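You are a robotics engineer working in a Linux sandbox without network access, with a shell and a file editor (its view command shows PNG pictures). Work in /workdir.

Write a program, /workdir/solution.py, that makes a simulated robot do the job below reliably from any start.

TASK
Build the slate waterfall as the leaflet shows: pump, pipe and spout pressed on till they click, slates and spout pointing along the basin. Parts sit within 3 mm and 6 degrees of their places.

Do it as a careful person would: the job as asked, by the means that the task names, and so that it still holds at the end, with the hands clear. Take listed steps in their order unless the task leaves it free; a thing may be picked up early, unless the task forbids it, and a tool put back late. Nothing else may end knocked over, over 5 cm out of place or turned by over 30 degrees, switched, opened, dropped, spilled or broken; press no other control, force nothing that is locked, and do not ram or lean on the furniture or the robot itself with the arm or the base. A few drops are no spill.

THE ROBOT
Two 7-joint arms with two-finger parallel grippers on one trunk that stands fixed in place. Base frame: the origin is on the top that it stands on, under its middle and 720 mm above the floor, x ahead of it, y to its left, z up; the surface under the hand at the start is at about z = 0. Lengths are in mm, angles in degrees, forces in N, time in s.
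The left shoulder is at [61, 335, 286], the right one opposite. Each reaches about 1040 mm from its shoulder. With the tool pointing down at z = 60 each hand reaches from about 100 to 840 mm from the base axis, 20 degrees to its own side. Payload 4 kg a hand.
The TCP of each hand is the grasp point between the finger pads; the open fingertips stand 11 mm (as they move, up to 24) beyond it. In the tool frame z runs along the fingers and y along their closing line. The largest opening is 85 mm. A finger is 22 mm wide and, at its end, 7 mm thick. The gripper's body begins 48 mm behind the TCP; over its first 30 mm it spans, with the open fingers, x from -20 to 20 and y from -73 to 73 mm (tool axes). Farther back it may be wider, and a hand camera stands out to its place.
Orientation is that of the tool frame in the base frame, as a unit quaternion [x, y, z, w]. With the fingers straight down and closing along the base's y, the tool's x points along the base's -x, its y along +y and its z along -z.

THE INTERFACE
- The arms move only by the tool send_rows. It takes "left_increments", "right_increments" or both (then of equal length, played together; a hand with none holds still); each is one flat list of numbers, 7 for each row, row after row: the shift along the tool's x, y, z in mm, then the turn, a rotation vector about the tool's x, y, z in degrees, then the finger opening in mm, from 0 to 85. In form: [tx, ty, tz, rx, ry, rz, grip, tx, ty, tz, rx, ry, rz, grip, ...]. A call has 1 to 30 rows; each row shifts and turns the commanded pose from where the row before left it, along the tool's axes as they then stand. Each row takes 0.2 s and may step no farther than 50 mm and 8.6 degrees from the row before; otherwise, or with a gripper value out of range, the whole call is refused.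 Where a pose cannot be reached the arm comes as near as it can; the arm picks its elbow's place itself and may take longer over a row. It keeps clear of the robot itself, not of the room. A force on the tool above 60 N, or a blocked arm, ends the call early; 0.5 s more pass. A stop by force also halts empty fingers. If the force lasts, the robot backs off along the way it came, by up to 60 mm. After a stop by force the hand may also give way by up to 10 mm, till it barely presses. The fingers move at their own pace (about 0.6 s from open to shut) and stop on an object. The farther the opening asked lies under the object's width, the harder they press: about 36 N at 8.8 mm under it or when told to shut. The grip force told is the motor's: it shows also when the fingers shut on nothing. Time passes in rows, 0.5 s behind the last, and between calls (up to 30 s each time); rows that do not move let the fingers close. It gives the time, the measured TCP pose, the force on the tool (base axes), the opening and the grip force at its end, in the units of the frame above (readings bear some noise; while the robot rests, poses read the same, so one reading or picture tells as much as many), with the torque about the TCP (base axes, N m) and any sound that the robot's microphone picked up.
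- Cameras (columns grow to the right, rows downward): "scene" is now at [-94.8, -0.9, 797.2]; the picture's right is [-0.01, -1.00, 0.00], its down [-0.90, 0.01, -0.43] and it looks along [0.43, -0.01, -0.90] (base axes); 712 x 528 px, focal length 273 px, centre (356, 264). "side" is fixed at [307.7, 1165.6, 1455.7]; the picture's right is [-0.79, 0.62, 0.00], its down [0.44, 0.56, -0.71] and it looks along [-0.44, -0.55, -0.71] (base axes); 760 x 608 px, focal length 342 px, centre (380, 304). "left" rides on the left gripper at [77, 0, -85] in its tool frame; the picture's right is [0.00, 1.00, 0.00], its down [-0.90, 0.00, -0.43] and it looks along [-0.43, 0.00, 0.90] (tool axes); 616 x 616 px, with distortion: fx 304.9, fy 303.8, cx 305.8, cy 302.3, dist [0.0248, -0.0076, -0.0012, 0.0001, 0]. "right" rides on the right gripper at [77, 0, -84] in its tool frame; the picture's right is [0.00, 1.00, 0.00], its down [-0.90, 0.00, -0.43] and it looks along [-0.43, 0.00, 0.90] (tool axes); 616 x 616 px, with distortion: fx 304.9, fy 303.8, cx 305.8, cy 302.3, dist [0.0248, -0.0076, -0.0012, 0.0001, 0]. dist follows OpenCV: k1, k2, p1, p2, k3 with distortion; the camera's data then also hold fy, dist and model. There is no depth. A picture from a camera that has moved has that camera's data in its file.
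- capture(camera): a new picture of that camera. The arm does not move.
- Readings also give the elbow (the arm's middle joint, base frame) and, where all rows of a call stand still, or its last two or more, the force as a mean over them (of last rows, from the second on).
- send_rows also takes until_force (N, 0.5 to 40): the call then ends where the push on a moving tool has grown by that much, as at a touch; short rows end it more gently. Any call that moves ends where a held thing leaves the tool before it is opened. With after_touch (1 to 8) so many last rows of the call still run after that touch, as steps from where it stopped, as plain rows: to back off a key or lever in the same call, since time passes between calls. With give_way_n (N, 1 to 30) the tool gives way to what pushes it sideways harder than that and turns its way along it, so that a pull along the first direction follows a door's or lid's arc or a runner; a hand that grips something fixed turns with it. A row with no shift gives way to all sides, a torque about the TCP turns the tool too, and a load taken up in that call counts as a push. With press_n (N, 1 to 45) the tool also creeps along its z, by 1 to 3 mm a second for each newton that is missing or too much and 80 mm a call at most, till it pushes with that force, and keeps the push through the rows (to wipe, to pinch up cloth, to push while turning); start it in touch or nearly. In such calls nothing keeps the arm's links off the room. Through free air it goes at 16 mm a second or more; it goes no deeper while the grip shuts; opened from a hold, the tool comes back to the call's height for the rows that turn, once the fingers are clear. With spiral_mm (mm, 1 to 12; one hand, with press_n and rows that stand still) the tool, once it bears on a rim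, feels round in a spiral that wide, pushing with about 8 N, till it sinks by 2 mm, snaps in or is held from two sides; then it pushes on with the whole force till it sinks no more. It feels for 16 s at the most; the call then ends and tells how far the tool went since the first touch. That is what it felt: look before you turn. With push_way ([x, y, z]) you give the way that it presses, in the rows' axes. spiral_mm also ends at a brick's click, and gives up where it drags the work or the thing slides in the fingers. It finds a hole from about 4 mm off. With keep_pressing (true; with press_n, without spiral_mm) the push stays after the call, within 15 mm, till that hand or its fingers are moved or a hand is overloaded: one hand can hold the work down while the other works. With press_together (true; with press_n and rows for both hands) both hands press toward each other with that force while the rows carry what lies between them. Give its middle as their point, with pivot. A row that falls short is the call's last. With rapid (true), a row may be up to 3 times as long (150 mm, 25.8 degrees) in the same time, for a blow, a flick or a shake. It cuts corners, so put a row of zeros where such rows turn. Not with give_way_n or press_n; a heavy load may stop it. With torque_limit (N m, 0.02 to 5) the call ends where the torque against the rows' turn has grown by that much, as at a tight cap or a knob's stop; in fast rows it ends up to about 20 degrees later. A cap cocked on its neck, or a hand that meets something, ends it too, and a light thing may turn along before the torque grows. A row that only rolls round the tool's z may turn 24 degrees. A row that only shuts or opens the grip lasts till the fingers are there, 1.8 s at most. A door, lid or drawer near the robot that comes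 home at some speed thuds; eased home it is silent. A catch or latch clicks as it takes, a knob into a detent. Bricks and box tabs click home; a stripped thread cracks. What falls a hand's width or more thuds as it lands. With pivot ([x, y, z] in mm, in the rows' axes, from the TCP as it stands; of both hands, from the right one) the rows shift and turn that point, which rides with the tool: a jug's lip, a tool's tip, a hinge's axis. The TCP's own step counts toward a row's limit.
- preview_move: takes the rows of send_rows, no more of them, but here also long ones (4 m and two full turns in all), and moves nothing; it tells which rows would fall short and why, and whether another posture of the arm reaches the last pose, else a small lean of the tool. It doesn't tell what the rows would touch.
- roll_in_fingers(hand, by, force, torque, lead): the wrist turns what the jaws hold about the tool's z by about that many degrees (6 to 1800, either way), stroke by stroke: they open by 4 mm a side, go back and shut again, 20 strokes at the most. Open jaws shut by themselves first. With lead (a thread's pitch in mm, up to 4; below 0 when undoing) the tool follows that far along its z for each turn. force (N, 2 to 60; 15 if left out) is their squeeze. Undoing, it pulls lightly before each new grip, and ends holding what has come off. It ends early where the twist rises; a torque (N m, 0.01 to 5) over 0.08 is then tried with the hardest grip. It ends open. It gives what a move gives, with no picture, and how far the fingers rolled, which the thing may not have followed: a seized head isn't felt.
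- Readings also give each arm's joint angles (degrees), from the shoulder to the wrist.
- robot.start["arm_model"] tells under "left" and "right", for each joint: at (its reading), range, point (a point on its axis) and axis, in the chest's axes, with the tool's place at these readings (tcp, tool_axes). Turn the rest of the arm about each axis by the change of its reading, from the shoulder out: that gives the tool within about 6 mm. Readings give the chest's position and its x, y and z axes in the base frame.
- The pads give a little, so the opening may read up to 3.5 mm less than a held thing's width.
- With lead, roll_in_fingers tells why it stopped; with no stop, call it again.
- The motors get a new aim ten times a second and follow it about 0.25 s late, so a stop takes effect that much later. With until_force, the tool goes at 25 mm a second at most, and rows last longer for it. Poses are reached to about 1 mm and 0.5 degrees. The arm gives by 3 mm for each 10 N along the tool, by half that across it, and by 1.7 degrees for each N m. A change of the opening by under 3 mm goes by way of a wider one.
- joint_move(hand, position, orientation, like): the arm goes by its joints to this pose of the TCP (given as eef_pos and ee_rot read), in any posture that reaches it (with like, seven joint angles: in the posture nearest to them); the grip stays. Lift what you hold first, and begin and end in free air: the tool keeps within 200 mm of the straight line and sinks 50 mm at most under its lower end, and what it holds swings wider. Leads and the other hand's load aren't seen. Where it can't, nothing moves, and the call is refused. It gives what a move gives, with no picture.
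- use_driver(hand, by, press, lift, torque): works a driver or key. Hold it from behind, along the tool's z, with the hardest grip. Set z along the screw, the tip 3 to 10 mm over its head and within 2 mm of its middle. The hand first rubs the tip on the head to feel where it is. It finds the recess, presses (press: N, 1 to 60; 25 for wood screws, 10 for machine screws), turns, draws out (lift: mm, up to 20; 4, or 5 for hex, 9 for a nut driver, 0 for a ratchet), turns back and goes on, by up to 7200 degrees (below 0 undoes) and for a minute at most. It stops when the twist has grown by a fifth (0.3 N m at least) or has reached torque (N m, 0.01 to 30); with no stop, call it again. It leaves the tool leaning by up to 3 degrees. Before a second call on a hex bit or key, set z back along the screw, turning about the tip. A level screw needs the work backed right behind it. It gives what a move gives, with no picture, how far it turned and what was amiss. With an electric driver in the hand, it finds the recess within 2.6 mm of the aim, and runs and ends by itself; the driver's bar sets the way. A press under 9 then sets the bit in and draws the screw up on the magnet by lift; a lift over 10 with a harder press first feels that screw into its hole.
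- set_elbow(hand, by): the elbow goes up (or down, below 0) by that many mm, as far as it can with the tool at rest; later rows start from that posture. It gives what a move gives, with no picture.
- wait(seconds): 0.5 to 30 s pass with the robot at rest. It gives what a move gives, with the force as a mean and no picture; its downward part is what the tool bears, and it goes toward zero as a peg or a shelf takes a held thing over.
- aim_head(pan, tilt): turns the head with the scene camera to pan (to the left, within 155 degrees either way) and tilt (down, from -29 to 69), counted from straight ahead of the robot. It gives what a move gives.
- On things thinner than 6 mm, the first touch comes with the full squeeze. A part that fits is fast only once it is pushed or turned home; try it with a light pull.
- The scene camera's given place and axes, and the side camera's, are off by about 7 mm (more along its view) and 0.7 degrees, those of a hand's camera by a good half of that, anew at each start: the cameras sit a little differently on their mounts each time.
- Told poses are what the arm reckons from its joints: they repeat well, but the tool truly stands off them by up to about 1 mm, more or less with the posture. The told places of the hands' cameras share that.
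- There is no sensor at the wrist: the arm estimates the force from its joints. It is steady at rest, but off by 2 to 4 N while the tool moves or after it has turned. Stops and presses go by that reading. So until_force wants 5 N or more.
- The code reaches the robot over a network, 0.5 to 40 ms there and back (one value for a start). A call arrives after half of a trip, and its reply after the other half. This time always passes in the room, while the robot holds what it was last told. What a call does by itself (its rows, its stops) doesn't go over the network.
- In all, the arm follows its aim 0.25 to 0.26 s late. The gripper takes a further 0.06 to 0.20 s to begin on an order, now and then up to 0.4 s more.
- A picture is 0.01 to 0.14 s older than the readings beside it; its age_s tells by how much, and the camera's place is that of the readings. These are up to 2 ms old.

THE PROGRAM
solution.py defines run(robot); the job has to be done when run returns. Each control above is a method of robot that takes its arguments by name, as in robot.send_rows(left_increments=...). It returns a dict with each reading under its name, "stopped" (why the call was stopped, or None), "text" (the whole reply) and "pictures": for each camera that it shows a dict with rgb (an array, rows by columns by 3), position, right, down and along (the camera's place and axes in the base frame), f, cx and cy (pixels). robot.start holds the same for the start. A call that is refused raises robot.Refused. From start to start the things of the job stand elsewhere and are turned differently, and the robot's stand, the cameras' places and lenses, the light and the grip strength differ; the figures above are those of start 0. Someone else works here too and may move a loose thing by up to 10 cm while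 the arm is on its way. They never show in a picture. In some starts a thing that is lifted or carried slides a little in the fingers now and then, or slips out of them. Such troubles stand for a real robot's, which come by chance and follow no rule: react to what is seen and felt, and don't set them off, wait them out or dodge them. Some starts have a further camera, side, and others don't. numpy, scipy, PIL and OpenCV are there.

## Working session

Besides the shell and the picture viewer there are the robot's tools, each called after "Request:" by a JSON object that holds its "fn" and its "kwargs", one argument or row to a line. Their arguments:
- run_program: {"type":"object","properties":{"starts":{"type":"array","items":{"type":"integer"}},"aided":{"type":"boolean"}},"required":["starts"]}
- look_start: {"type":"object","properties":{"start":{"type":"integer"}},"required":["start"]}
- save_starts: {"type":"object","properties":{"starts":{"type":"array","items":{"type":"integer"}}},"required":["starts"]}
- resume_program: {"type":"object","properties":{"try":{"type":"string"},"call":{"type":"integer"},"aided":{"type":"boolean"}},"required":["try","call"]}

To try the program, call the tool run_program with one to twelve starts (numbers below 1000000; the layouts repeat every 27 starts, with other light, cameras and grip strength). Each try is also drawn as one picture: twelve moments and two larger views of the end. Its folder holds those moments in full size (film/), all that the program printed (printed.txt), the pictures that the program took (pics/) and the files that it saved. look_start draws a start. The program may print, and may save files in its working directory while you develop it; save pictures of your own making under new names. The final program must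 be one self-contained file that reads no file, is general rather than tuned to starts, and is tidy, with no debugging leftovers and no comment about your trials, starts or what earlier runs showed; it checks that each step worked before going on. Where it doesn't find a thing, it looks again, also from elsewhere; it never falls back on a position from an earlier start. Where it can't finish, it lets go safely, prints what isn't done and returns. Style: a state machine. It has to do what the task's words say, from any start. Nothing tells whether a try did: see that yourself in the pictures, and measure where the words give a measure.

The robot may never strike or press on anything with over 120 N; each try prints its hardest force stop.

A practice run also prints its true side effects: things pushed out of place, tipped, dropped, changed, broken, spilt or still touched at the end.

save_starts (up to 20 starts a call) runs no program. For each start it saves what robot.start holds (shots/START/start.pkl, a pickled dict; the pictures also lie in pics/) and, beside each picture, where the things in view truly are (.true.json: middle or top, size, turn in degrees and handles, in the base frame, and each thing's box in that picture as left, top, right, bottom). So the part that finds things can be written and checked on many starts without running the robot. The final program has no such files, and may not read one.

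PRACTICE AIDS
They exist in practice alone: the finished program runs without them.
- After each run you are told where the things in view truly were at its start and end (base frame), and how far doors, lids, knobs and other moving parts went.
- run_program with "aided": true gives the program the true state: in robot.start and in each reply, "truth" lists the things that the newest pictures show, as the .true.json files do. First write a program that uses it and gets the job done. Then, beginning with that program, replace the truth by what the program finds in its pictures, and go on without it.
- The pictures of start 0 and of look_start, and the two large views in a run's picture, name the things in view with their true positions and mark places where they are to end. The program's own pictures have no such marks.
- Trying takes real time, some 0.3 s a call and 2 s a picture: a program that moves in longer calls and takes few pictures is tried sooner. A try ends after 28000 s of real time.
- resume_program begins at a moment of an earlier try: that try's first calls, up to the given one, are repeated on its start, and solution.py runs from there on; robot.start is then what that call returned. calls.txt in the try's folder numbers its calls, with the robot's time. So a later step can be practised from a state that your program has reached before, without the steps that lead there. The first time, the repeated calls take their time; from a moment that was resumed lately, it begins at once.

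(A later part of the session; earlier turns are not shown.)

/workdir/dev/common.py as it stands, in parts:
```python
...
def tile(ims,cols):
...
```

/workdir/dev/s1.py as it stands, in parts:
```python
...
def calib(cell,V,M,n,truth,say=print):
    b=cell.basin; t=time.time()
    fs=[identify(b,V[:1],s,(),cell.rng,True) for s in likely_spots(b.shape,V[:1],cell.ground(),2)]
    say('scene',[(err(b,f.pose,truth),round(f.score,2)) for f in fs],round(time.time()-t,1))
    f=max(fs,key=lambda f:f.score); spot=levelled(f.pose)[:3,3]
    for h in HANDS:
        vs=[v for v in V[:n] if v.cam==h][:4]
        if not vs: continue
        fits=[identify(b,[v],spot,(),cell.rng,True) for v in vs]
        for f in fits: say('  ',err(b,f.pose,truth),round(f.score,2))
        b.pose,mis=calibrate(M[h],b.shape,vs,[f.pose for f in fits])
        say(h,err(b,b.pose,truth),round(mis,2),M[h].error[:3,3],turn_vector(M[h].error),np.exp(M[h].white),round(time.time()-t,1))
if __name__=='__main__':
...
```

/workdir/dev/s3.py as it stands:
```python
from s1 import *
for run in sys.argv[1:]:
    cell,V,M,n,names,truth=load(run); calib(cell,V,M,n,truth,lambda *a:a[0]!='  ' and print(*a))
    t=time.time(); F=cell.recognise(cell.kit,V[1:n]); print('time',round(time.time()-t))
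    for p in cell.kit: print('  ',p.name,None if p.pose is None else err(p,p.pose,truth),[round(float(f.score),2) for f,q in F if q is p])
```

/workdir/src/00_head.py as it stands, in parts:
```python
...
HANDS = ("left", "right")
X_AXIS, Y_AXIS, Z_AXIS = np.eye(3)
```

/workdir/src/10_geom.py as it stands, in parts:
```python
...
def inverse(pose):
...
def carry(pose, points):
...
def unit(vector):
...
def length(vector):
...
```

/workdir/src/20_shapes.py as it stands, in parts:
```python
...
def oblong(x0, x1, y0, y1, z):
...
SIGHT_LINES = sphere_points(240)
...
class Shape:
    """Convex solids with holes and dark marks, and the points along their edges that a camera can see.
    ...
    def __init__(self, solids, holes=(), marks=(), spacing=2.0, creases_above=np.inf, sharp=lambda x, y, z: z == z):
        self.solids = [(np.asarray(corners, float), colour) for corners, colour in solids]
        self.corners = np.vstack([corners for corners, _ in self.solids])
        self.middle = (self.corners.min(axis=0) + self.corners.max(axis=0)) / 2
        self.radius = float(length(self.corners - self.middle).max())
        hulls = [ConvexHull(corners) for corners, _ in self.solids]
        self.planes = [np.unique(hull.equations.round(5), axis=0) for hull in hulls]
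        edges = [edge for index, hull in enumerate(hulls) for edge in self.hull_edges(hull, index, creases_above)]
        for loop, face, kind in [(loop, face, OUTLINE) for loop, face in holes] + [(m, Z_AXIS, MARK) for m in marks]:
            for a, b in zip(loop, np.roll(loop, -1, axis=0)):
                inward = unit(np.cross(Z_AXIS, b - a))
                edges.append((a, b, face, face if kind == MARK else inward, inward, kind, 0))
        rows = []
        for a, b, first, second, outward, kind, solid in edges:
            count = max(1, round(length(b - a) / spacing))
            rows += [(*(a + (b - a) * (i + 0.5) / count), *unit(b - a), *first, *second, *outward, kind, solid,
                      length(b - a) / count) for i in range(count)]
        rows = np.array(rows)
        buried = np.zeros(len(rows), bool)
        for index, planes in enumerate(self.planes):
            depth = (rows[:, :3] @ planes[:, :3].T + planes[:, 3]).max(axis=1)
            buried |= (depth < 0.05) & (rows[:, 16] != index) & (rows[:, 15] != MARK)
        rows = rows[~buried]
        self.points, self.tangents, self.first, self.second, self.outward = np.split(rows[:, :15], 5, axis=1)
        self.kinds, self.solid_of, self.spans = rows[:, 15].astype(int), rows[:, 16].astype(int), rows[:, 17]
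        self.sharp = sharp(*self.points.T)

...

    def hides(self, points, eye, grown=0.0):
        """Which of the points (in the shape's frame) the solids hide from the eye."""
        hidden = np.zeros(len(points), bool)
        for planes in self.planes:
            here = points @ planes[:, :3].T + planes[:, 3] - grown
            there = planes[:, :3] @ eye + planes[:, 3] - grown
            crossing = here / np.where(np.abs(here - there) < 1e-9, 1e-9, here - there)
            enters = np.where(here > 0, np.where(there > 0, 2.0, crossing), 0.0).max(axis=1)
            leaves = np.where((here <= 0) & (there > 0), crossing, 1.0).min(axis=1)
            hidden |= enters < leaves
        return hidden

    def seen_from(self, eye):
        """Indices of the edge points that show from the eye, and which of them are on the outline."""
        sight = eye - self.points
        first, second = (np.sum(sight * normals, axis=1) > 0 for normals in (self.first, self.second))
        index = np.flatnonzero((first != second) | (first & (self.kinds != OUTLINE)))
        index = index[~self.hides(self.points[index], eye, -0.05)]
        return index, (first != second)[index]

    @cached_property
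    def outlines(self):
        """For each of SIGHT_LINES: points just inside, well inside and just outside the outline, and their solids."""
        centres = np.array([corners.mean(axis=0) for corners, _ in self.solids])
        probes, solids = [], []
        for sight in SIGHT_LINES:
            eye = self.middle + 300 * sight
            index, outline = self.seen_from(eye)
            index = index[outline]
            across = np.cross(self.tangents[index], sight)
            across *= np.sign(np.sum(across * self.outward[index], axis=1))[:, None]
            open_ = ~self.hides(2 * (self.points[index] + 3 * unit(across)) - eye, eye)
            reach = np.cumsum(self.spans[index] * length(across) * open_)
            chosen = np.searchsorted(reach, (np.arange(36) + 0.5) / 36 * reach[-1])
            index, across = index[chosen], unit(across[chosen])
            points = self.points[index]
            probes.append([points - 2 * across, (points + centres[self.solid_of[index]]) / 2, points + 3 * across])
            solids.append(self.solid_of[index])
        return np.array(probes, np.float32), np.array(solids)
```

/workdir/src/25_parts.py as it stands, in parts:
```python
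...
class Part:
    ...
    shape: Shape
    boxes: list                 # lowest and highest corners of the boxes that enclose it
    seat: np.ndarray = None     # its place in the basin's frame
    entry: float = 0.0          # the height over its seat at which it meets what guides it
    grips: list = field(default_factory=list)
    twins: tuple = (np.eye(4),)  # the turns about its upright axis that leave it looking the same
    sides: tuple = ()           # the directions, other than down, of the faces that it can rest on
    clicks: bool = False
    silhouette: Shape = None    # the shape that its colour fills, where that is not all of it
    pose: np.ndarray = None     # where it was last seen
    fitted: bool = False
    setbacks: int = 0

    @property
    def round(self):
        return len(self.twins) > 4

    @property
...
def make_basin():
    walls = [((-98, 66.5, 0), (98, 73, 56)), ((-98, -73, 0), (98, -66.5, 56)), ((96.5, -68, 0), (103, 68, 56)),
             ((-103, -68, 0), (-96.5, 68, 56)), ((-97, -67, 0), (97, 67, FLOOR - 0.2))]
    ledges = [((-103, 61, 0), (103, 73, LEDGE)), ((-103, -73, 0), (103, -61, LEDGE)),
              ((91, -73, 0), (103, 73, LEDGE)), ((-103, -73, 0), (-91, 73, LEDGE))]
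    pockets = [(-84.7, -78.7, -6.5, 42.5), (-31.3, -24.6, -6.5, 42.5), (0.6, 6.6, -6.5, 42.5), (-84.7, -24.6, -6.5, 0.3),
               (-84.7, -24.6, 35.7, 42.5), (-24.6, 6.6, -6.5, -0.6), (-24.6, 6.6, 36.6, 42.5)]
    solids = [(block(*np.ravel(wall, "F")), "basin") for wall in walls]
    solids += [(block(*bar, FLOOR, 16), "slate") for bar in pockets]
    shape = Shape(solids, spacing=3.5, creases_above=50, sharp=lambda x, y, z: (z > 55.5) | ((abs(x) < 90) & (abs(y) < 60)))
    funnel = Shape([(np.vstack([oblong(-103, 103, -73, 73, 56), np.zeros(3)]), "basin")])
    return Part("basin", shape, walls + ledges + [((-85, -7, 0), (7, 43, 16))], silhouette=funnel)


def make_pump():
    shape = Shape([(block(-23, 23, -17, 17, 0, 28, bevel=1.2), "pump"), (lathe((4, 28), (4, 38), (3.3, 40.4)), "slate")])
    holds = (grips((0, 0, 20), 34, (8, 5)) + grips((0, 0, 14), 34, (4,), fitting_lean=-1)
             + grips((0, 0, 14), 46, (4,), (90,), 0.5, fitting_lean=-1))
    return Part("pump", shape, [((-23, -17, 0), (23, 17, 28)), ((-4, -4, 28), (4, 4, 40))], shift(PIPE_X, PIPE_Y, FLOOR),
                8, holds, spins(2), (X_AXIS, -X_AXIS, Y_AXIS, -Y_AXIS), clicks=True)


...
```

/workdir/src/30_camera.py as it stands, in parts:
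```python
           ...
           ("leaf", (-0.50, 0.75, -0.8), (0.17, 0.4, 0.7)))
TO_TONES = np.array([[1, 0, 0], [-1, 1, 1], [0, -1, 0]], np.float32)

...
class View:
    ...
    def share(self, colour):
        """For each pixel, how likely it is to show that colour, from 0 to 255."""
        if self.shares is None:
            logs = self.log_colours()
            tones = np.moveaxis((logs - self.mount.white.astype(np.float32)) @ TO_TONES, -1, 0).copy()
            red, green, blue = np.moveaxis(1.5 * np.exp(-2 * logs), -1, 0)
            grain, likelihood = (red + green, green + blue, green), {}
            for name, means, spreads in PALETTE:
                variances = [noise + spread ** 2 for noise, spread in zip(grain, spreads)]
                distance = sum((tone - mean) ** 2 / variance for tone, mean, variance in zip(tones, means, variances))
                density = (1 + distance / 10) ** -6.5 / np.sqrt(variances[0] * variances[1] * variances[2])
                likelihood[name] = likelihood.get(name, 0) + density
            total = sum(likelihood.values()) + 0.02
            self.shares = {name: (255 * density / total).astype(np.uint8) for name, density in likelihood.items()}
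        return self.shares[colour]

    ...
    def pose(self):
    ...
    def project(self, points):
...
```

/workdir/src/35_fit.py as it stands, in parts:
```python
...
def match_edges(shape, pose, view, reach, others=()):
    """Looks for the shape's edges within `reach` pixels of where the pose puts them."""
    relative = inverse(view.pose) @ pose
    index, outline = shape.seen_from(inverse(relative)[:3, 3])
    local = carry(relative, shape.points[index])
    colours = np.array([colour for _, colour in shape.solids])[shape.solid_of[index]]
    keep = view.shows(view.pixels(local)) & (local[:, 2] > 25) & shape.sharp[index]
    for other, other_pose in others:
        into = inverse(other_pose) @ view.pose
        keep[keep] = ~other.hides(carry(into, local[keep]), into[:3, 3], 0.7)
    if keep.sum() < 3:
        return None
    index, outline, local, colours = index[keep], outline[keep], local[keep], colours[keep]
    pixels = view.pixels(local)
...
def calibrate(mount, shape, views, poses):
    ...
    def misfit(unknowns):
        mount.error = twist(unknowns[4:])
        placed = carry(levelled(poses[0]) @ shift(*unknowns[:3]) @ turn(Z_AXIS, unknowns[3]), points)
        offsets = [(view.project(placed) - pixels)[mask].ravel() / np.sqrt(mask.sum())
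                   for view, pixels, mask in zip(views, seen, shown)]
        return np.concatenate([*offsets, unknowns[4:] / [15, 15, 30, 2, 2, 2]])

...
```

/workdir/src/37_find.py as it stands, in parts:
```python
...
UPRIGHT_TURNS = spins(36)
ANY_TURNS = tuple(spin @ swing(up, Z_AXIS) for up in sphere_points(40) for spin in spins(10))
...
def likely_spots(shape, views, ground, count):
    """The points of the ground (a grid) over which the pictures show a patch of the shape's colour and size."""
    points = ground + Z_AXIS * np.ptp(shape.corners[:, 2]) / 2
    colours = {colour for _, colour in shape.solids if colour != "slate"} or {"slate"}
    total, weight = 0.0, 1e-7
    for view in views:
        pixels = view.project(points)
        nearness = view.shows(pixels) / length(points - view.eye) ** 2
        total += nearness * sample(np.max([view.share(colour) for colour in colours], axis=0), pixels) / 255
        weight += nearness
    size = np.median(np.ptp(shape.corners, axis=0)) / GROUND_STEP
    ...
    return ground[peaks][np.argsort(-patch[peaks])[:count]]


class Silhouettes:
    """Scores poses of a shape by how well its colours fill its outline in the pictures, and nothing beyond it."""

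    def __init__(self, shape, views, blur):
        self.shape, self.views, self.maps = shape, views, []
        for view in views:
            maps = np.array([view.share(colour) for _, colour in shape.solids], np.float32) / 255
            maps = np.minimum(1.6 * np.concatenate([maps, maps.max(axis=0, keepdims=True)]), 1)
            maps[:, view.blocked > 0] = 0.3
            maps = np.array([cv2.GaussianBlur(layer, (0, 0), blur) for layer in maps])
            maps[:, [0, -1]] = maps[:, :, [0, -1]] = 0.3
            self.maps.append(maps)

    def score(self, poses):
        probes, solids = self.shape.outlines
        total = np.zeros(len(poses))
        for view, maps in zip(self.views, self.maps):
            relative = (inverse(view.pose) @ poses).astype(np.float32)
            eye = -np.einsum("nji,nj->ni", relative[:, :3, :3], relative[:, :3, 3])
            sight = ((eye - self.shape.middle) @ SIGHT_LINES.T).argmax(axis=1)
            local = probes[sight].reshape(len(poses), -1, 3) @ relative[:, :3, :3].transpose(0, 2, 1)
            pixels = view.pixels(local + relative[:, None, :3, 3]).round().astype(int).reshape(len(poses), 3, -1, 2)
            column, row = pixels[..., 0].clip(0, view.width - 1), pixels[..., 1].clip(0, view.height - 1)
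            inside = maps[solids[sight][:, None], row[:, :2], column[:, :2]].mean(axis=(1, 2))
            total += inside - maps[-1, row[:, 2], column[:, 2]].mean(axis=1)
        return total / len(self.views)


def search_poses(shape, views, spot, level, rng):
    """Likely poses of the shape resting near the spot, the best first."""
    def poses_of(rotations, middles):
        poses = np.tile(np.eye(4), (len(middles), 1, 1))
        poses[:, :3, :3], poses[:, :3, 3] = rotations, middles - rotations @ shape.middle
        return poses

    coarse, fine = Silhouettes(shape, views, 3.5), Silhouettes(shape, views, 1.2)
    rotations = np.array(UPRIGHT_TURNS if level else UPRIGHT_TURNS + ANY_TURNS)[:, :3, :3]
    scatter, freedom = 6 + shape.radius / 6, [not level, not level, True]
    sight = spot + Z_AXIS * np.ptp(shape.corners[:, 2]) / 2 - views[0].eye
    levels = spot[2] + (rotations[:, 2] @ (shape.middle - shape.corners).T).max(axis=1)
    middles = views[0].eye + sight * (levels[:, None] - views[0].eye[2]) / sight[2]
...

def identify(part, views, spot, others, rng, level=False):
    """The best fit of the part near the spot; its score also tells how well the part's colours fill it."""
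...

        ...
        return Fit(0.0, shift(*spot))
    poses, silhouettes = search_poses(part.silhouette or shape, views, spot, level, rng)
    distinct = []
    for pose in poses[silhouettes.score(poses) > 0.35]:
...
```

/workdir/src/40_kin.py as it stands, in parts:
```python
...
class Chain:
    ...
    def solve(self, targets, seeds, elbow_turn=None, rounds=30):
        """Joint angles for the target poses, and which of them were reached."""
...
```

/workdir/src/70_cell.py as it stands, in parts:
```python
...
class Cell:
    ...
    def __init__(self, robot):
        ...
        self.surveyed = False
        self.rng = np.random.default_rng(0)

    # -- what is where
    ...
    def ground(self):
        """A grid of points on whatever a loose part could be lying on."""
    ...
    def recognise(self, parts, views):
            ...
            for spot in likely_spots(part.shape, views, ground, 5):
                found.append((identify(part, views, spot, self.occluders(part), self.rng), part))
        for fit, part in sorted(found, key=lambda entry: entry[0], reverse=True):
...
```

```bash
cd /workdir && python3 - <<'EOF'
p='src/20_shapes.py'; s=open(p).read()
a=s.index("    @cached_property")
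s=s[:a]+'''    @cached_property
    def outlines(self):
        """For each of SIGHT_LINES: points spread over the outline, the directions out of it, and their solids."""
        indices, directions = [], []
        for sight in SIGHT_LINES:
            eye = self.middle + 300 * sight
            index, outline = self.seen_from(eye)
            index = index[outline]
            across = np.cross(self.tangents[index], unit(eye - self.points[index]))
            across *= np.sign(np.sum(across * self.outward[index], axis=1))[:, None]
            open_ = ~self.hides(2 * (self.points[index] + 3 * unit(across)) - eye, eye)
            reach = np.cumsum(self.spans[index] * length(across) * open_)
            chosen = np.searchsorted(reach, (np.arange(36) + 0.5) / 36 * reach[-1])
            indices.append(index[chosen])
            directions.append(unit(across[chosen]))
        return self.points[indices], np.array(directions), self.solid_of[indices]


'''
open(p,'w').write(s)
p='src/37_find.py'; s=open(p).read()
a=s.index("class Silhouettes"); b=s.index("def identify")
s=s[:a]+'''class Silhouettes:
    """Compares many poses of a shape at once with the patches of its colours in the pictures."""

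    def __init__(self, shape, views):
        self.shape, self.views, self.maps = shape, views, []
        self.centres = np.array([corners.mean(axis=0) for corners, _ in shape.solids])
        for view in views:
            maps = np.array([cv2.GaussianBlur(view.share(colour), (0, 0), 1.0) for _, colour in shape.solids])
            maps = np.minimum(np.concatenate([maps, maps.max(axis=0, keepdims=True)]) / np.float32(150), 1)
            maps[:, view.blocked > 0] = maps[:, [0, -1]] = maps[:, :, [0, -1]] = np.nan
            self.maps.append(maps)

    def outline(self, view, poses):
        eyes = np.einsum("nji,nj->ni", poses[:, :3, :3], view.eye - poses[:, :3, 3])
        sights = ((eyes - self.shape.middle) @ SIGHT_LINES.T).argmax(axis=1)
        return [table[sights] for table in self.shape.outlines]

    @staticmethod
    def pixels(view, poses, points):
        """Rows and columns of points given in the shape's frame, a set of them for each pose."""
        relative = inverse(view.pose) @ poses
        local = points.reshape(len(poses), -1, 3) @ relative[:, :3, :3].transpose(0, 2, 1) + relative[:, None, :3, 3]
        pixels = view.pixels(local.reshape(points.shape)).round().astype(int)
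        return pixels[..., 1].clip(0, view.height - 1), pixels[..., 0].clip(0, view.width - 1)

    def score(self, poses):
        """How well the shape's colours fill its outline, and nothing beyond it."""
        total = np.zeros(len(poses))
        for view, maps in zip(self.views, self.maps):
            points, across, solids = self.outline(view, poses)
            probes = np.stack([points - 2 * across, (points + self.centres[solids]) / 2, points + 3 * across], axis=1)
            layers = np.stack([solids, solids, np.full_like(solids, -1)], axis=1)
            total += np.nan_to_num(maps[(layers, *self.pixels(view, poses, probes))], nan=0.3).mean(axis=2) @ [0.5, 0.5, -1]
        return total / len(self.views)

    def improve(self, poses, reach, level):
        """Draws the outlines toward the borders of the patches within reach (mm)."""
        steps, lever = np.linspace(-reach, reach, 8), self.shape.radius
        stiffness = np.tile(np.diag([0.3, 0.3, 0.3, 1e9 if level else 0.3, 1e9 if level else 0.3, 0.3]), (len(poses), 1, 1))
        pull = np.zeros((len(poses), 6, 1))
        for view, maps in zip(self.views, self.maps):
            points, across, solids = self.outline(view, poses)
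            probes = points[:, :, None] + steps[:, None] * across[:, :, None]
            drops = np.nan_to_num(-np.diff(maps[(solids[..., None], *self.pixels(view, poses, probes))])).clip(0, 1) ** 2
            jacobian = np.concatenate([across, np.cross(points - self.shape.middle, across) / lever], axis=2)
            stiffness += jacobian.transpose(0, 2, 1) @ (jacobian * drops.sum(axis=2, keepdims=True))
            pull += jacobian.transpose(0, 2, 1) @ (drops @ (steps[1:] + steps[:-1])[:, None] / 2)
        step = np.linalg.solve(stiffness, pull)[..., 0]
        return poses @ placed(Rotation.from_rotvec(step[:, 3:] / lever).as_matrix(), self.shape.middle,
                              self.shape.middle + step[:, :3])


def placed(rotations, point, targets):
    """Poses with these rotations that put the point at the targets."""
    poses = np.tile(np.eye(4), (len(rotations), 1, 1))
    poses[:, :3, :3], poses[:, :3, 3] = rotations, targets - rotations @ point
    return poses


def search_poses(silhouettes, spot, level):
    """Likely poses of a shape that rests near the spot, the best first."""
    shape, eye = silhouettes.shape, silhouettes.views[0].eye
    rotations = np.array(UPRIGHT_TURNS if level else UPRIGHT_TURNS + ANY_TURNS)[:, :3, :3]
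    sight = spot + Z_AXIS * np.ptp(shape.corners[:, 2]) / 2 - eye
    heights = spot[2] + (rotations[:, 2] @ (shape.middle - shape.corners).T).max(axis=1)
    poses = placed(rotations, shape.middle, eye + sight * (heights[:, None] - eye[2]) / sight[2])
    for reach, survivors in zip(np.geomspace(10 + shape.radius / 4, 4, 9), (400, 150, 90, 60, 40, 30, 30, 30, 30)):
        poses = silhouettes.improve(poses, reach, level)
        poses = poses[np.argsort(-silhouettes.score(poses))[:survivors]]
    return poses


'''+s[b:]
s=s.replace("    poses, silhouettes = search_poses(part.silhouette or shape, views, spot, level, rng)\n","    silhouettes = Silhouettes(part.silhouette or shape, views)\n    poses = search_poses(silhouettes, spot, level)\n").replace("others, rng, level","others, level")
open(p,'w').write(s)
p='src/35_fit.py'; s=open(p).read()
s=s.replace("        placed = carry(","        moved = carry(").replace("view.project(placed)","view.project(moved)")
open(p,'w').write(s)
p='src/70_cell.py'; s=open(p).read()
s=s.replace(", self.rng)",")").replace("        self.rng = np.random.default_rng(0)\n","")
open(p,'w').write(s)
p='dev/s1.py'; s=open(p).read()
s=s.replace("cell.rng,","")
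open(p,'w').write(s)
EOF
cd dev; cat > r3.sh <<'EOF'
export OMP_NUM_THREADS=1 OPENBLAS_NUM_THREADS=1; (python3 $1 007_start34 007_start39 > /tmp/o1 2>&1 & python3 $1 007_start45 007_start50 >/tmp/o2 2>&1; wait); cat /tmp/o1 /tmp/o2 | sed 's/np.float64//g'
EOF
bash r3.sh s3.py
```

```text
scene [('[-61.7  -4.7  86.5] yaw 1.0 tilt 0/0', (0.33)), ('[ 188.7 -242.8    0. ] yaw 90.0 tilt 0/0', 0.0)] 1.3
left [ -33.7   -1.3 -111. ] yaw -19.9 tilt 0/0 94.05 [ 118.4 -235.     5.2] [-33.4 -14.5  22.8] [225.1 182.  118.5] 4.2
right [-30.2   8.5 -37.7] yaw -41.8 tilt 0/0 73.4 [ -89.9 -148.1  -10.9] [-23.9  11.3   5.9] [197.4 167.  112.9] 6.7
time 18
   pump None [0.0, 0.0, 0.0, 0.0, 0.0]
   filter block None [0.0, 0.0, 0.0, 0.0]
   pipe None [0.0, 0.0, 0.0, 0.0, 0.25]
   grate None [0.0, 0.0]
   long slate None [0.22, 0.0, 0.0, 0.2, 0.0]
   medium slate None [0.0, 0.0, 0.0, 0.22, 0.0]
   short slate None [0.0, 0.0, 0.19, 0.0, 0.0]
   spout None [0.0, 0.0, 0.0, 0.0, 0.0]
   first fern None [0.0, 0.0, 0.0, 0.0, 0.0]
   second fern None [0.0, 0.0, 0.0, 0.0, 0.0]
scene [('[-46.5  14.1  60.6] yaw -0.0 tilt 0/0', (0.36)), ('[-394.7 -195.     0. ] yaw -180.0 tilt 0/0', 0.0)] 0.6
right [-0.2  0.3 -0.7] yaw 0.4 tilt 0/0 0.22 [0.4 0.6 4.5] [-0.1  0.   0.1] [223.8 191.7 131.9] 2.4
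time 21
   pump [ 0.8  0.2 -0.8] yaw 0.5 tilt 0/0 [0.19, 0.62, 0.2, 0.14, 0.0]
   filter block [-1.   1.  -1.5] yaw 0.5 tilt 179/0 [0.85]
   pipe [ 1.2  1.6 -5.5] yaw 0.0 tilt 179/0 [0.34, 0.32, 0.47, 0.0, 0.65]
   grate [  1.    1.4 -21. ] yaw -179.9 tilt 179/0 [0.57, 0.0]
   long slate [ 0.2 -0.5 -0.1] yaw 1.0 tilt 4/8 [0.59, 0.28, 0.41, 0.0, 0.0]
   medium slate [-1.8  0.5 -0.7] yaw 1.2 tilt 2/0 [0.66, 0.53, 0.41, 0.0, 0.3]
   short slate [ 3.  -0.   1.8] yaw 0.1 tilt 1/0 [0.39, 0.34, 0.77, 0.0, 0.32]
   spout [ 0.  -0.6 -1. ] yaw 2.0 tilt 4/0 [0.29, 0.29, 0.75, 0.0, 0.0]
   first fern [ 0.7 -0.8 -2.9] yaw 0.0 tilt 1/0 [0.64, 0.47, 0.0, 0.0, 0.0]
   second fern [-1.  -1.  -4.1] yaw 0.0 tilt 2/0 [0.64, 0.47, 0.0, 0.0, 0.0]
scene [('[-72.3   0.   94.1] yaw -179.7 tilt 0/0', (0.26)), ('[ 171.7 -243.9   10. ] yaw 90.0 tilt 0/0', 0.0)] 1.3
left [ -45.5  -66.7 -181.2] yaw -17.8 tilt 0/0 107.36 [-102.1  179.2  429.6] [66.2 36.2 -9.5] [216.5 173.3 116.3] 3.8
right [-73.6  84.5  -9.9] yaw -1.0 tilt 0/0 99.46 [ 141.9 -357.6    1.8] [-55.6 -24.9  16.1] [196.8 157.8 104. ] 5.9
time 19
   pump None [0.0, 0.0, 0.0, 0.0, 0.0]
   filter block None [0.0, 0.0, 0.0, 0.0, 0.0]
   pipe None [0.0, 0.0, 0.0, 0.0, 0.0]
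   grate None [0.0, 0.0, 0.24, 0.0, 0.0]
   long slate None [0.0, 0.19, 0.0, 0.0, 0.0]
   medium slate None [0.0, 0.23, 0.0, 0.0, 0.0]
   short slate None [0.0, 0.28, 0.0, 0.0, 0.0]
   spout None [0.0, 0.0, 0.0, 0.0, 0.0]
   first fern None [0.0, 0.0, 0.0, 0.0, 0.0]
   second fern None [0.0, 0.0, 0.0, 0.0, 0.0]
scene [('[-55.1  -1.5  82.1] yaw 0.4 tilt 0/0', (0.29)), ('[ 192.4 -222.3  -10. ] yaw 90.0 tilt 0/0', 0.0)] 0.4
left [-21.9 -19.6  68.9] yaw 53.8 tilt 0/0 73.76 [-118.6  -49.5  -90.2] [-18.3  30.8 -28.1] [186.3 150.4  99.5] 1.7
right [-11.4  12.3  70.4] yaw -37.8 tilt 0/0 78.93 [296.9 -24.   19.5] [-18.2 -59.2   2.1] [192.6 157.8 104. ] 2.8
time 12
   pump None [0.0, 0.0, 0.0, 0.0, 0.0]
   filter block None [0.24, 0.0, 0.0, 0.0, 0.0]
   pipe None [0.0, 0.0, 0.0, 0.0, 0.0]
   grate None [0.18, 0.0]
   long slate None [0.0, 0.0, 0.0, 0.0, 0.0]
   medium slate None [0.0, 0.0, 0.25, 0.0, 0.0]
   short slate None [0.0, 0.24, 0.0, 0.0, 0.0]
   spout None [0.0, 0.0, 0.0, 0.0, 0.0]
   first fern None [0.0, 0.0, 0.0, 0.0, 0.0]
   second fern None [0.0, 0.0, 0.0, 0.0, 0.0]
```

```bash
cd /workdir && python3 - <<'EOF'
p='src/25_parts.py'; s=open(p).read()
s=s.replace("""    silhouette: Shape = None    # the shape that its colour fills, where that is not all of it
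""","")
s=s.replace("""    funnel = Shape([(np.vstack([oblong(-103, 103, -73, 73, 56), np.zeros(3)]), "basin")])
""","").replace(", silhouette=funnel","").replace('(3.3, 40.4)), "slate")','(3.3, 40.4)), "pump")')
open(p,'w').write(s)
p='src/20_shapes.py'; s=open(p).read()
s=s.replace('''    def hides(self, points, eye, grown=0.0):
        """Which of the points (in the shape's frame) the solids hide from the eye."""
        hidden = np.zeros(len(points), bool)
        for planes in self.planes:''','''    def hides(self, points, eye, grown=0.0, colours=None):
        """Which of the points (in the shape's frame) the solids, or those of the points' colours, hide from the eye."""
        hidden = np.zeros(len(points), bool)
        for planes, colour in zip(self.planes, self.colours):''')
s=s.replace("hidden |= enters < leaves","hidden |= (enters < leaves) & (True if colours is None else colours == colour)")
s=s.replace("3 * unit(across)) - eye, eye)","3 * unit(across)) - eye, eye, 0, self.colours[self.solid_of[index]])")
s=s.replace("        self.corners = np.vstack","        self.colours = np.array([colour for _, colour in solids])\n        self.corners = np.vstack")
s=s.replace("(np.arange(36) + 0.5) / 36","(np.arange(40) + 0.5) / 40")
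open(p,'w').write(s)
p='src/35_fit.py'; s=open(p).read()
s=s.replace("np.array([colour for _, colour in shape.solids])[shape.solid_of[index]]","shape.colours[shape.solid_of[index]]")
open(p,'w').write(s)
p='src/30_camera.py'; s=open(p).read()
s=s.replace("""            self.shares = {name""","""            likelihood = {name: density + sum(part * likelihood[other] for other, part in LOOK_ALIKES.get(name, ()))
                          for name, density in likelihood.items()}
            self.shares = {name""")
s=s.replace("TO_TONES =",'''LOOK_ALIKES = {"slate": (("pump", 0.7), ("grate", 0.3)), "pump": (("slate", 0.6), ("grate", 0.2)),
               "grate": (("pump", 0.6), ("slate", 0.5))}
TO_TONES =''')
open(p,'w').write(s)
p='src/37_find.py'; s=open(p).read()
s=s.replace("part.silhouette or shape","shape")
s=s.replace("""            maps = np.array([cv2.GaussianBlur(view.share(colour), (0, 0), 1.0) for _, colour in shape.solids])
            maps = np.minimum(np.concatenate([maps, maps.max(axis=0, keepdims=True)]) / np.float32(150), 1)
""","""            maps = np.array([cv2.GaussianBlur(np.minimum(view.share(colour) / np.float32(190), 1), (0, 0), 1.0)
                             for colour in colours])
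""")
s=s.replace("        self.centres =","        colours, self.layers = np.unique(shape.colours, return_inverse=True)\n        self.centres =")
s=s.replace("""            layers = np.stack([solids, solids, np.full_like(solids, -1)], axis=1)
            total += np.nan_to_num(maps[(layers, *self.pixels(view, poses, probes))], nan=0.3).mean(axis=2) @ [0.5, 0.5, -1]
""","""            shares = maps[(self.layers[solids][:, None], *self.pixels(view, poses, probes))]
            total += np.nan_to_num(shares, nan=0.3).mean(axis=2) @ [0.5, 0.5, -1]
""")
s=s.replace("""            drops = np.nan_to_num(-np.diff(maps[(solids[..., None], *self.pixels(view, poses, probes))])).clip(0, 1) ** 2
""","""            shares = maps[(self.layers[solids][..., None], *self.pixels(view, poses, probes))]
            drops = np.nan_to_num(-np.diff(shares)).clip(0, 1) ** 2
""")
s=s.replace('''    def improve(self, poses, reach, level):
        """Draws the outlines toward the borders of the patches within reach (mm)."""''','''    def improve(self, poses, reach, ground, level):
        """Draws the outlines toward the borders of the patches within reach (mm), and the shape toward the ground."""''')
s=s.replace("""        pull = np.zeros((len(poses), 6, 1))
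""","""        up = np.c_[poses[:, 2, :3], np.zeros((len(poses), 3))][..., None]
        lowest = (poses[:, 2, :3] @ self.shape.corners.T).min(axis=1) + poses[:, 2, 3]
        stiffness += 0.5 * up @ up.transpose(0, 2, 1)
        pull = 0.5 * up * (ground - lowest)[:, None, None]
""")
s=s.replace('{colour for _, colour in shape.solids if colour != "slate"} or','set(shape.colours) - {"slate"} or')
open(p,'w').write(s)
p='dev/s1.py'; s=open(p).read()
a=s.index("    fs=[identify"); b=s.index("    for h in HANDS:\n        vs")
s=s[:a]+"    spot=likely_spots(b.shape,V[:1],cell.ground(),1)[0]; say('spot',spot)\n"+s[b:]
s=s.replace("identify(b,[v],spot,","identify(b,[v],likely_spots(b.shape,vs,cell.ground(),1)[0],").replace("np.exp(M[h].white)","[round(float(f.score),2) for f in fits]")
open(p,'w').write(s)
EOF
cd dev; bash r3.sh s3.py
```

```text
spot [345.7  97.2  20. ]
Traceback (most recent call last):
  File "/workdir/dev/s3.py", line 3, in <module>
    cell,V,M,n,names,truth=load(run); calib(cell,V,M,n,truth,lambda *a:a[0]!='  ' and print(*a))
                                      ~~~~~^^^^^^^^^^^^^^^^^^^^^^^^^^^^^^^^^^^^^^^^^^^^^^^^^^^^^
  File "/workdir/dev/s1.py", line 28, in calib
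    fits=[identify(b,[v],likely_spots(b.shape,vs,cell.ground(),1)[0],(),True) for v in vs]
          ~~~~~~~~^^^^^^^^^^^^^^^^^^^^^^^^^^^^^^^^^^^^^^^^^^^^^^^^^^^^^^^^^^^
  File "/workdir/src/37_find.py", line 156, in identify
    poses = search_poses(silhouettes, spot, level)
  File "/workdir/src/37_find.py", line 138, in search_poses
    poses = silhouettes.improve(poses, reach, level)
TypeError: Silhouettes.improve() missing 1 required positional argument: 'level'
spot [328.7 106.1  30. ]
Traceback (most recent call last):
  File "/workdir/dev/s3.py", line 3, in <module>
    cell,V,M,n,names,truth=load(run); calib(cell,V,M,n,truth,lambda *a:a[0]!='  ' and print(*a))
                                      ~~~~~^^^^^^^^^^^^^^^^^^^^^^^^^^^^^^^^^^^^^^^^^^^^^^^^^^^^^
  File "/workdir/dev/s1.py", line 28, in calib
    fits=[identify(b,[v],likely_spots(b.shape,vs,cell.ground(),1)[0],(),True) for v in vs]
          ~~~~~~~~^^^^^^^^^^^^^^^^^^^^^^^^^^^^^^^^^^^^^^^^^^^^^^^^^^^^^^^^^^^
  File "/workdir/src/37_find.py", line 156, in identify
    poses = search_poses(silhouettes, spot, level)
  File "/workdir/src/37_find.py", line 138, in search_poses
    poses = silhouettes.improve(poses, reach, level)
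TypeError: Silhouettes.improve() missing 1 required positional argument: 'level'
```

```bash
cd /workdir && sed -i 's/silhouettes.improve(poses, reach, level)/silhouettes.improve(poses, reach, spot[2], level)/' src/37_find.py && python3 - <<'EOF'
p='/workdir/dev/s1.py'; s=open(p).read()
s=s.replace("        say(h,err","        cell.board[2,3]=b.pose[2,3]\n        say(h,err")
open(p,'w').write(s)
EOF
cd dev; bash r3.sh s3.py
```

```text
spot [345.7  97.2  20. ]
left [-1.1 -0.3  0.3] yaw 0.0 tilt 0/0 0.43 [-3.6  0.3  2.6] [-0.1  0.2 -0. ] [0.79, 0.75, 0.72, 0.81] 3.3
right [-4.7 -3.1 27.2] yaw 5.4 tilt 0/0 6.41 [ -7.3  15.6 -17. ] [-0.2  3.6 -3.8] [0.84, 0.84, 0.85, 0.33] 5.0
time 25
   pump [ 349.5 -619.9   24.9] yaw -59.2 tilt 89/26 [0.0, 0.29, 0.41, 0.0, 0.27]
   filter block [-3.4  0.6 -2.8] yaw -54.6 tilt 90/90 [0.81]
   pipe None [0.0, 0.0, 0.0, 0.0, 0.0]
   grate [-1.1  0.5  0.4] yaw -0.0 tilt 1/0 [0.72, 0.0, 0.0, 0.0, 0.19]
   long slate [-2.9 -8.3 33.5] yaw 5.5 tilt 5/8 [0.42, 0.28, 0.18, 0.25, 0.3]
   medium slate None [0.33, 0.0, 0.23, 0.17, 0.38]
   short slate None [0.3, 0.32, 0.0, 0.0, 0.3]
   spout None [0.0, 0.23, 0.3, 0.0, 0.0]
   first fern None [0.0, 0.0, 0.35, 0.0, 0.0]
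   second fern None [0.0, 0.0, 0.35, 0.0, 0.0]
spot [ 745.3 -357.   -20. ]
right [-0.2  0.3 -0.7] yaw 0.4 tilt 0/0 0.22 [0.4 0.6 4.5] [-0.1  0.   0.1] [0.83, 0.74, 0.77, 0.76] 3.2
time 31
   pump [ 1.2 -0.3 -1.9] yaw 0.3 tilt 1/0 [0.66, 0.0, 0.3, 0.0, 0.25]
   filter block [-1.   1.  -1.5] yaw 0.5 tilt 179/0 [0.83]
   pipe [ 1.2  1.6 -5.5] yaw 0.0 tilt 179/0 [0.0, 0.6, 0.0, 0.31, 0.46]
   grate [ 2.1  1.9 -2. ] yaw 0.3 tilt 0/0 [0.67, 0.0, 0.0, 0.0, 0.0]
   long slate [ 0.2 -0.5 -0.1] yaw 1.0 tilt 5/8 [0.25, 0.6, 0.2, 0.36, 0.16]
   medium slate [-1.8  0.5 -0.7] yaw 1.2 tilt 2/0 [0.7, 0.35, 0.42, 0.37, 0.22]
   short slate [2.9 0.  1.7] yaw 0.1 tilt 1/0 [0.35, 0.78, 0.34, 0.34, 0.35]
   spout [ 0.  -0.6 -0.9] yaw 2.0 tilt 4/0 [0.29, 0.26, 0.72, 0.0, 0.0]
   first fern [ 0.7 -0.8 -2.9] yaw 0.0 tilt 1/0 [0.66, 0.57, 0.0, 0.0, 0.17]
   second fern [-1.1 -1.1 -4.1] yaw 0.0 tilt 2/0 [0.66, 0.57, 0.0, 0.0, 0.17]
spot [328.7 106.1  30. ]
left [0.9 0.1 0.6] yaw 0.0 tilt 0/0 0.22 [3.4 2.3 3.8] [-0.1  0.1  0.1] [0.84, 0.76, 0.71, 0.85] 4.2
right [ 1.5 -0.4 -0.9] yaw 0.0 tilt 0/0 0.23 [ -1.7   2.3 -10.7] [-0.1 -0.1  0. ] [0.85, 0.86, 0.84, 0.76] 7.5
time 35
   pump [ 0.2  0.1 -0.3] yaw 1.0 tilt 10/12 [0.6, 0.0, 0.31, 0.38, 0.34]
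   filter block [ 0.6  1.3 -0.6] yaw 0.4 tilt 90/90 [0.7]
   pipe [  -6.1 -865.1  -31.8] yaw 0.0 tilt 127/0 [0.29, 0.49, 0.0, 0.51, 0.0]
   grate [  1.1   0.6 -18.5] yaw -179.9 tilt 180/0 [0.71, 0.0, 0.0, 0.0, 0.0]
   long slate [ 0.8  1.4 -0.2] yaw -0.0 tilt 4/0 [0.77, 0.3, 0.37, 0.24, 0.18]
   medium slate [ 2.   0.2 -1.7] yaw -0.1 tilt 6/0 [0.35, 0.48, 0.76, 0.32, 0.0]
   short slate [ 1.9 -0.4 -1.2] yaw -0.4 tilt 2/0 [0.72, 0.32, 0.29, 0.46, 0.36]
   spout [ 1.4  0.1 -2.3] yaw -0.1 tilt 1/0 [0.35, 0.27, 0.74, 0.0, 0.0]
   first fern [ 0.6 -0.8  0.1] yaw 0.0 tilt 1/0 [0.55, 0.29, 0.0, 0.0, 0.0]
   second fern None [0.55, 0.29, 0.0, 0.0, 0.0]
spot [349.4 102.7  10. ]
left [1.2 0.4 0.3] yaw 0.1 tilt 0/0 0.2 [ 2.2  0.7 -6.1] [-0.   0.1 -0. ] [0.85, 0.77, 0.83, 0.87] 3.5
right [-3.1 -3.  35.9] yaw 8.5 tilt 0/0 7.33 [-10.2  19.  -33.5] [ 0.5  5.8 -6.7] [0.81, 0.82, 0.63, 0.27] 5.4
time 25
   pump None [0.0, 0.0, 0.0, 0.0, 0.0]
   filter block [1.2 0.3 0.2] yaw -0.3 tilt 180/0 [0.84]
   pipe [  40.2 -855.8   19.2] yaw 0.0 tilt 146/0 [0.21, 0.36, 0.4, 0.39, 0.56]
   grate [ 1.4  1.4 -0.7] yaw 0.0 tilt 1/0 [0.78, 0.0, 0.0, 0.0, 0.0]
   long slate None [0.31, 0.3, 0.0, 0.21, 0.0]
   medium slate None [0.28, 0.19, 0.0, 0.26, 0.0]
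   short slate None [0.25, 0.0, 0.0, 0.0, 0.34]
   spout None [0.22, 0.0, 0.0, 0.0, 0.0]
   first fern None [0.0, 0.0, 0.0, 0.3, 0.0]
   second fern None [0.0, 0.0, 0.0, 0.3, 0.0]
```

```bash
cd /workdir && ls -la . src dev runs && wc -l src/*.py dev/*.py
```

```text
.:
total 112
drwxr-xr-x  8 agent agent  4096 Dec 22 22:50 .
drwxr-xr-x 22 root  root   4096 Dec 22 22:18 ..
drwxr-xr-x  2 agent agent  4096 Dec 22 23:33 dev
-rw-r--r--  1 agent agent   639 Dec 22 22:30 dump.py
-rw-r--r--  1 agent agent   694 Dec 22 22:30 dump2.py
drwxr-xr-x  2 agent agent  4096 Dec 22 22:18 pics
drwxr-xr-x 10 agent agent  4096 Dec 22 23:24 runs
drwxr-xr-x 29 agent agent  4096 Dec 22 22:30 shots
-rw-r--r--  1 agent agent 69503 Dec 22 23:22 solution.py
drwxr-xr-x  2 agent agent  4096 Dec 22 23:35 src
drwxr-xr-x  3 agent agent  4096 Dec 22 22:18 start0

dev:
total 116
drwxr-xr-x 2 agent agent 4096 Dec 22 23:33 .
drwxr-xr-x 8 agent agent 4096 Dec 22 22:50 ..
-rw-r--r-- 1 agent agent  740 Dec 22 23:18 b1.py
-rw-r--r-- 1 agent agent 1595 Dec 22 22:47 ba.py
-rw-r--r-- 1 agent agent 3233 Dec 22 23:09 col.py
-rw-r--r-- 1 agent agent 2912 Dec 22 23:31 common.py
-rw-r--r-- 1 agent agent 3088 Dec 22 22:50 exp3.py
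-rw-r--r-- 1 agent agent 1862 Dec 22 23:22 exp4.py
-rw-r--r-- 1 agent agent 4294 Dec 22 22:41 explore2.py
-rw-r--r-- 1 agent agent 1369 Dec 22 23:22 fake.py
-rw-r--r-- 1 agent agent 1869 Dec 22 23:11 g1.py
-rw-r--r-- 1 agent agent 1923 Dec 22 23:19 g2.py
-rw-r--r-- 1 agent agent 1403 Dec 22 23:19 g3.py
-rw-r--r-- 1 agent agent  296 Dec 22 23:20 g4.py
-rw-r--r-- 1 agent agent  433 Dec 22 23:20 g5.py
-rw-r--r-- 1 agent agent  726 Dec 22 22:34 mont.py
-rw-r--r-- 1 agent agent  293 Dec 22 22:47 mount1.pkl
-rw-r--r-- 1 agent agent  358 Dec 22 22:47 o0.py
-rw-r--r-- 1 agent agent  622 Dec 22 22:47 o1.py
-rw-r--r-- 1 agent agent 1081 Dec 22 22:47 o2.py
-rw-r--r-- 1 agent agent 1662 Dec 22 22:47 o3.py
-rw-r--r-- 1 agent agent 1139 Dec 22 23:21 p1.py
-rw-r--r-- 1 agent agent  203 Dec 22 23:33 r3.sh
-rw-r--r-- 1 agent agent 2193 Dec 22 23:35 s1.py
-rw-r--r-- 1 agent agent  286 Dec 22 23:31 s2.py
-rw-r--r-- 1 agent agent  367 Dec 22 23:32 s3.py
-rw-r--r-- 1 agent agent  883 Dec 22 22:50 truthpose.py
-rw-r--r-- 1 agent agent 2431 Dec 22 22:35 xlib.py

runs:
total 40
drwxr-xr-x 10 agent agent 4096 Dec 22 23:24 .
drwxr-xr-x  8 agent agent 4096 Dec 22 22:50 ..
drwxr-xr-x  4 agent agent 4096 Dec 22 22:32 003_start1
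drwxr-xr-x  4 agent agent 4096 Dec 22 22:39 004_start1
drwxr-xr-x  4 agent agent 4096 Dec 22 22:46 005_start1
drwxr-xr-x  4 agent agent 4096 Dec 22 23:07 006_start19
drwxr-xr-x  4 agent agent 4096 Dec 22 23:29 007_start34
drwxr-xr-x  4 agent agent 4096 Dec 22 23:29 007_start39
drwxr-xr-x  4 agent agent 4096 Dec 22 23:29 007_start45
drwxr-xr-x  4 agent agent 4096 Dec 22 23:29 007_start50

src:
total 104
drwxr-xr-x 2 agent agent  4096 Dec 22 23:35 .
drwxr-xr-x 8 agent agent  4096 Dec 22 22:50 ..
-rw-r--r-- 1 agent agent   556 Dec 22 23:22 00_head.py
-rw-r--r-- 1 agent agent  2113 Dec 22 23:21 10_geom.py
-rw-r--r-- 1 agent agent  6412 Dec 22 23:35 20_shapes.py
-rw-r--r-- 1 agent agent 10352 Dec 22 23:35 25_parts.py
-rw-r--r-- 1 agent agent  6129 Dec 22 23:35 30_camera.py
-rw-r--r-- 1 agent agent  6612 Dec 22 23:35 35_fit.py
-rw-r--r-- 1 agent agent  9274 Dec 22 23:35 37_find.py
-rw-r--r-- 1 agent agent  8290 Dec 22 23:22 40_kin.py
-rw-r--r-- 1 agent agent  9510 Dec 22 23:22 50_arm.py
-rw-r--r-- 1 agent agent  4167 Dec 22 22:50 60_plan.py
-rw-r--r-- 1 agent agent  5927 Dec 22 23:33 70_cell.py
    21 src/00_head.py
    86 src/10_geom.py
   119 src/20_shapes.py
   194 src/25_parts.py
   122 src/30_camera.py
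   118 src/35_fit.py
   167 src/37_find.py
   148 src/40_kin.py
   199 src/50_arm.py
    85 src/60_plan.py
   128 src/70_cell.py
    13 dev/b1.py
    33 dev/ba.py
    43 dev/col.py
    47 dev/common.py
    51 dev/exp3.py
    37 dev/exp4.py
    75 dev/explore2.py
    23 dev/fake.py
    24 dev/g1.py
    32 dev/g2.py
    14 dev/g3.py
     6 dev/g4.py
     8 dev/g5.py
    16 dev/mont.py
     7 dev/o0.py
    10 dev/o1.py
    14 dev/o2.py
    26 dev/o3.py
    20 dev/p1.py
    35 dev/s1.py
     6 dev/s2.py
     5 dev/s3.py
     9 dev/truthpose.py
    47 dev/xlib.py
  1988 total
```

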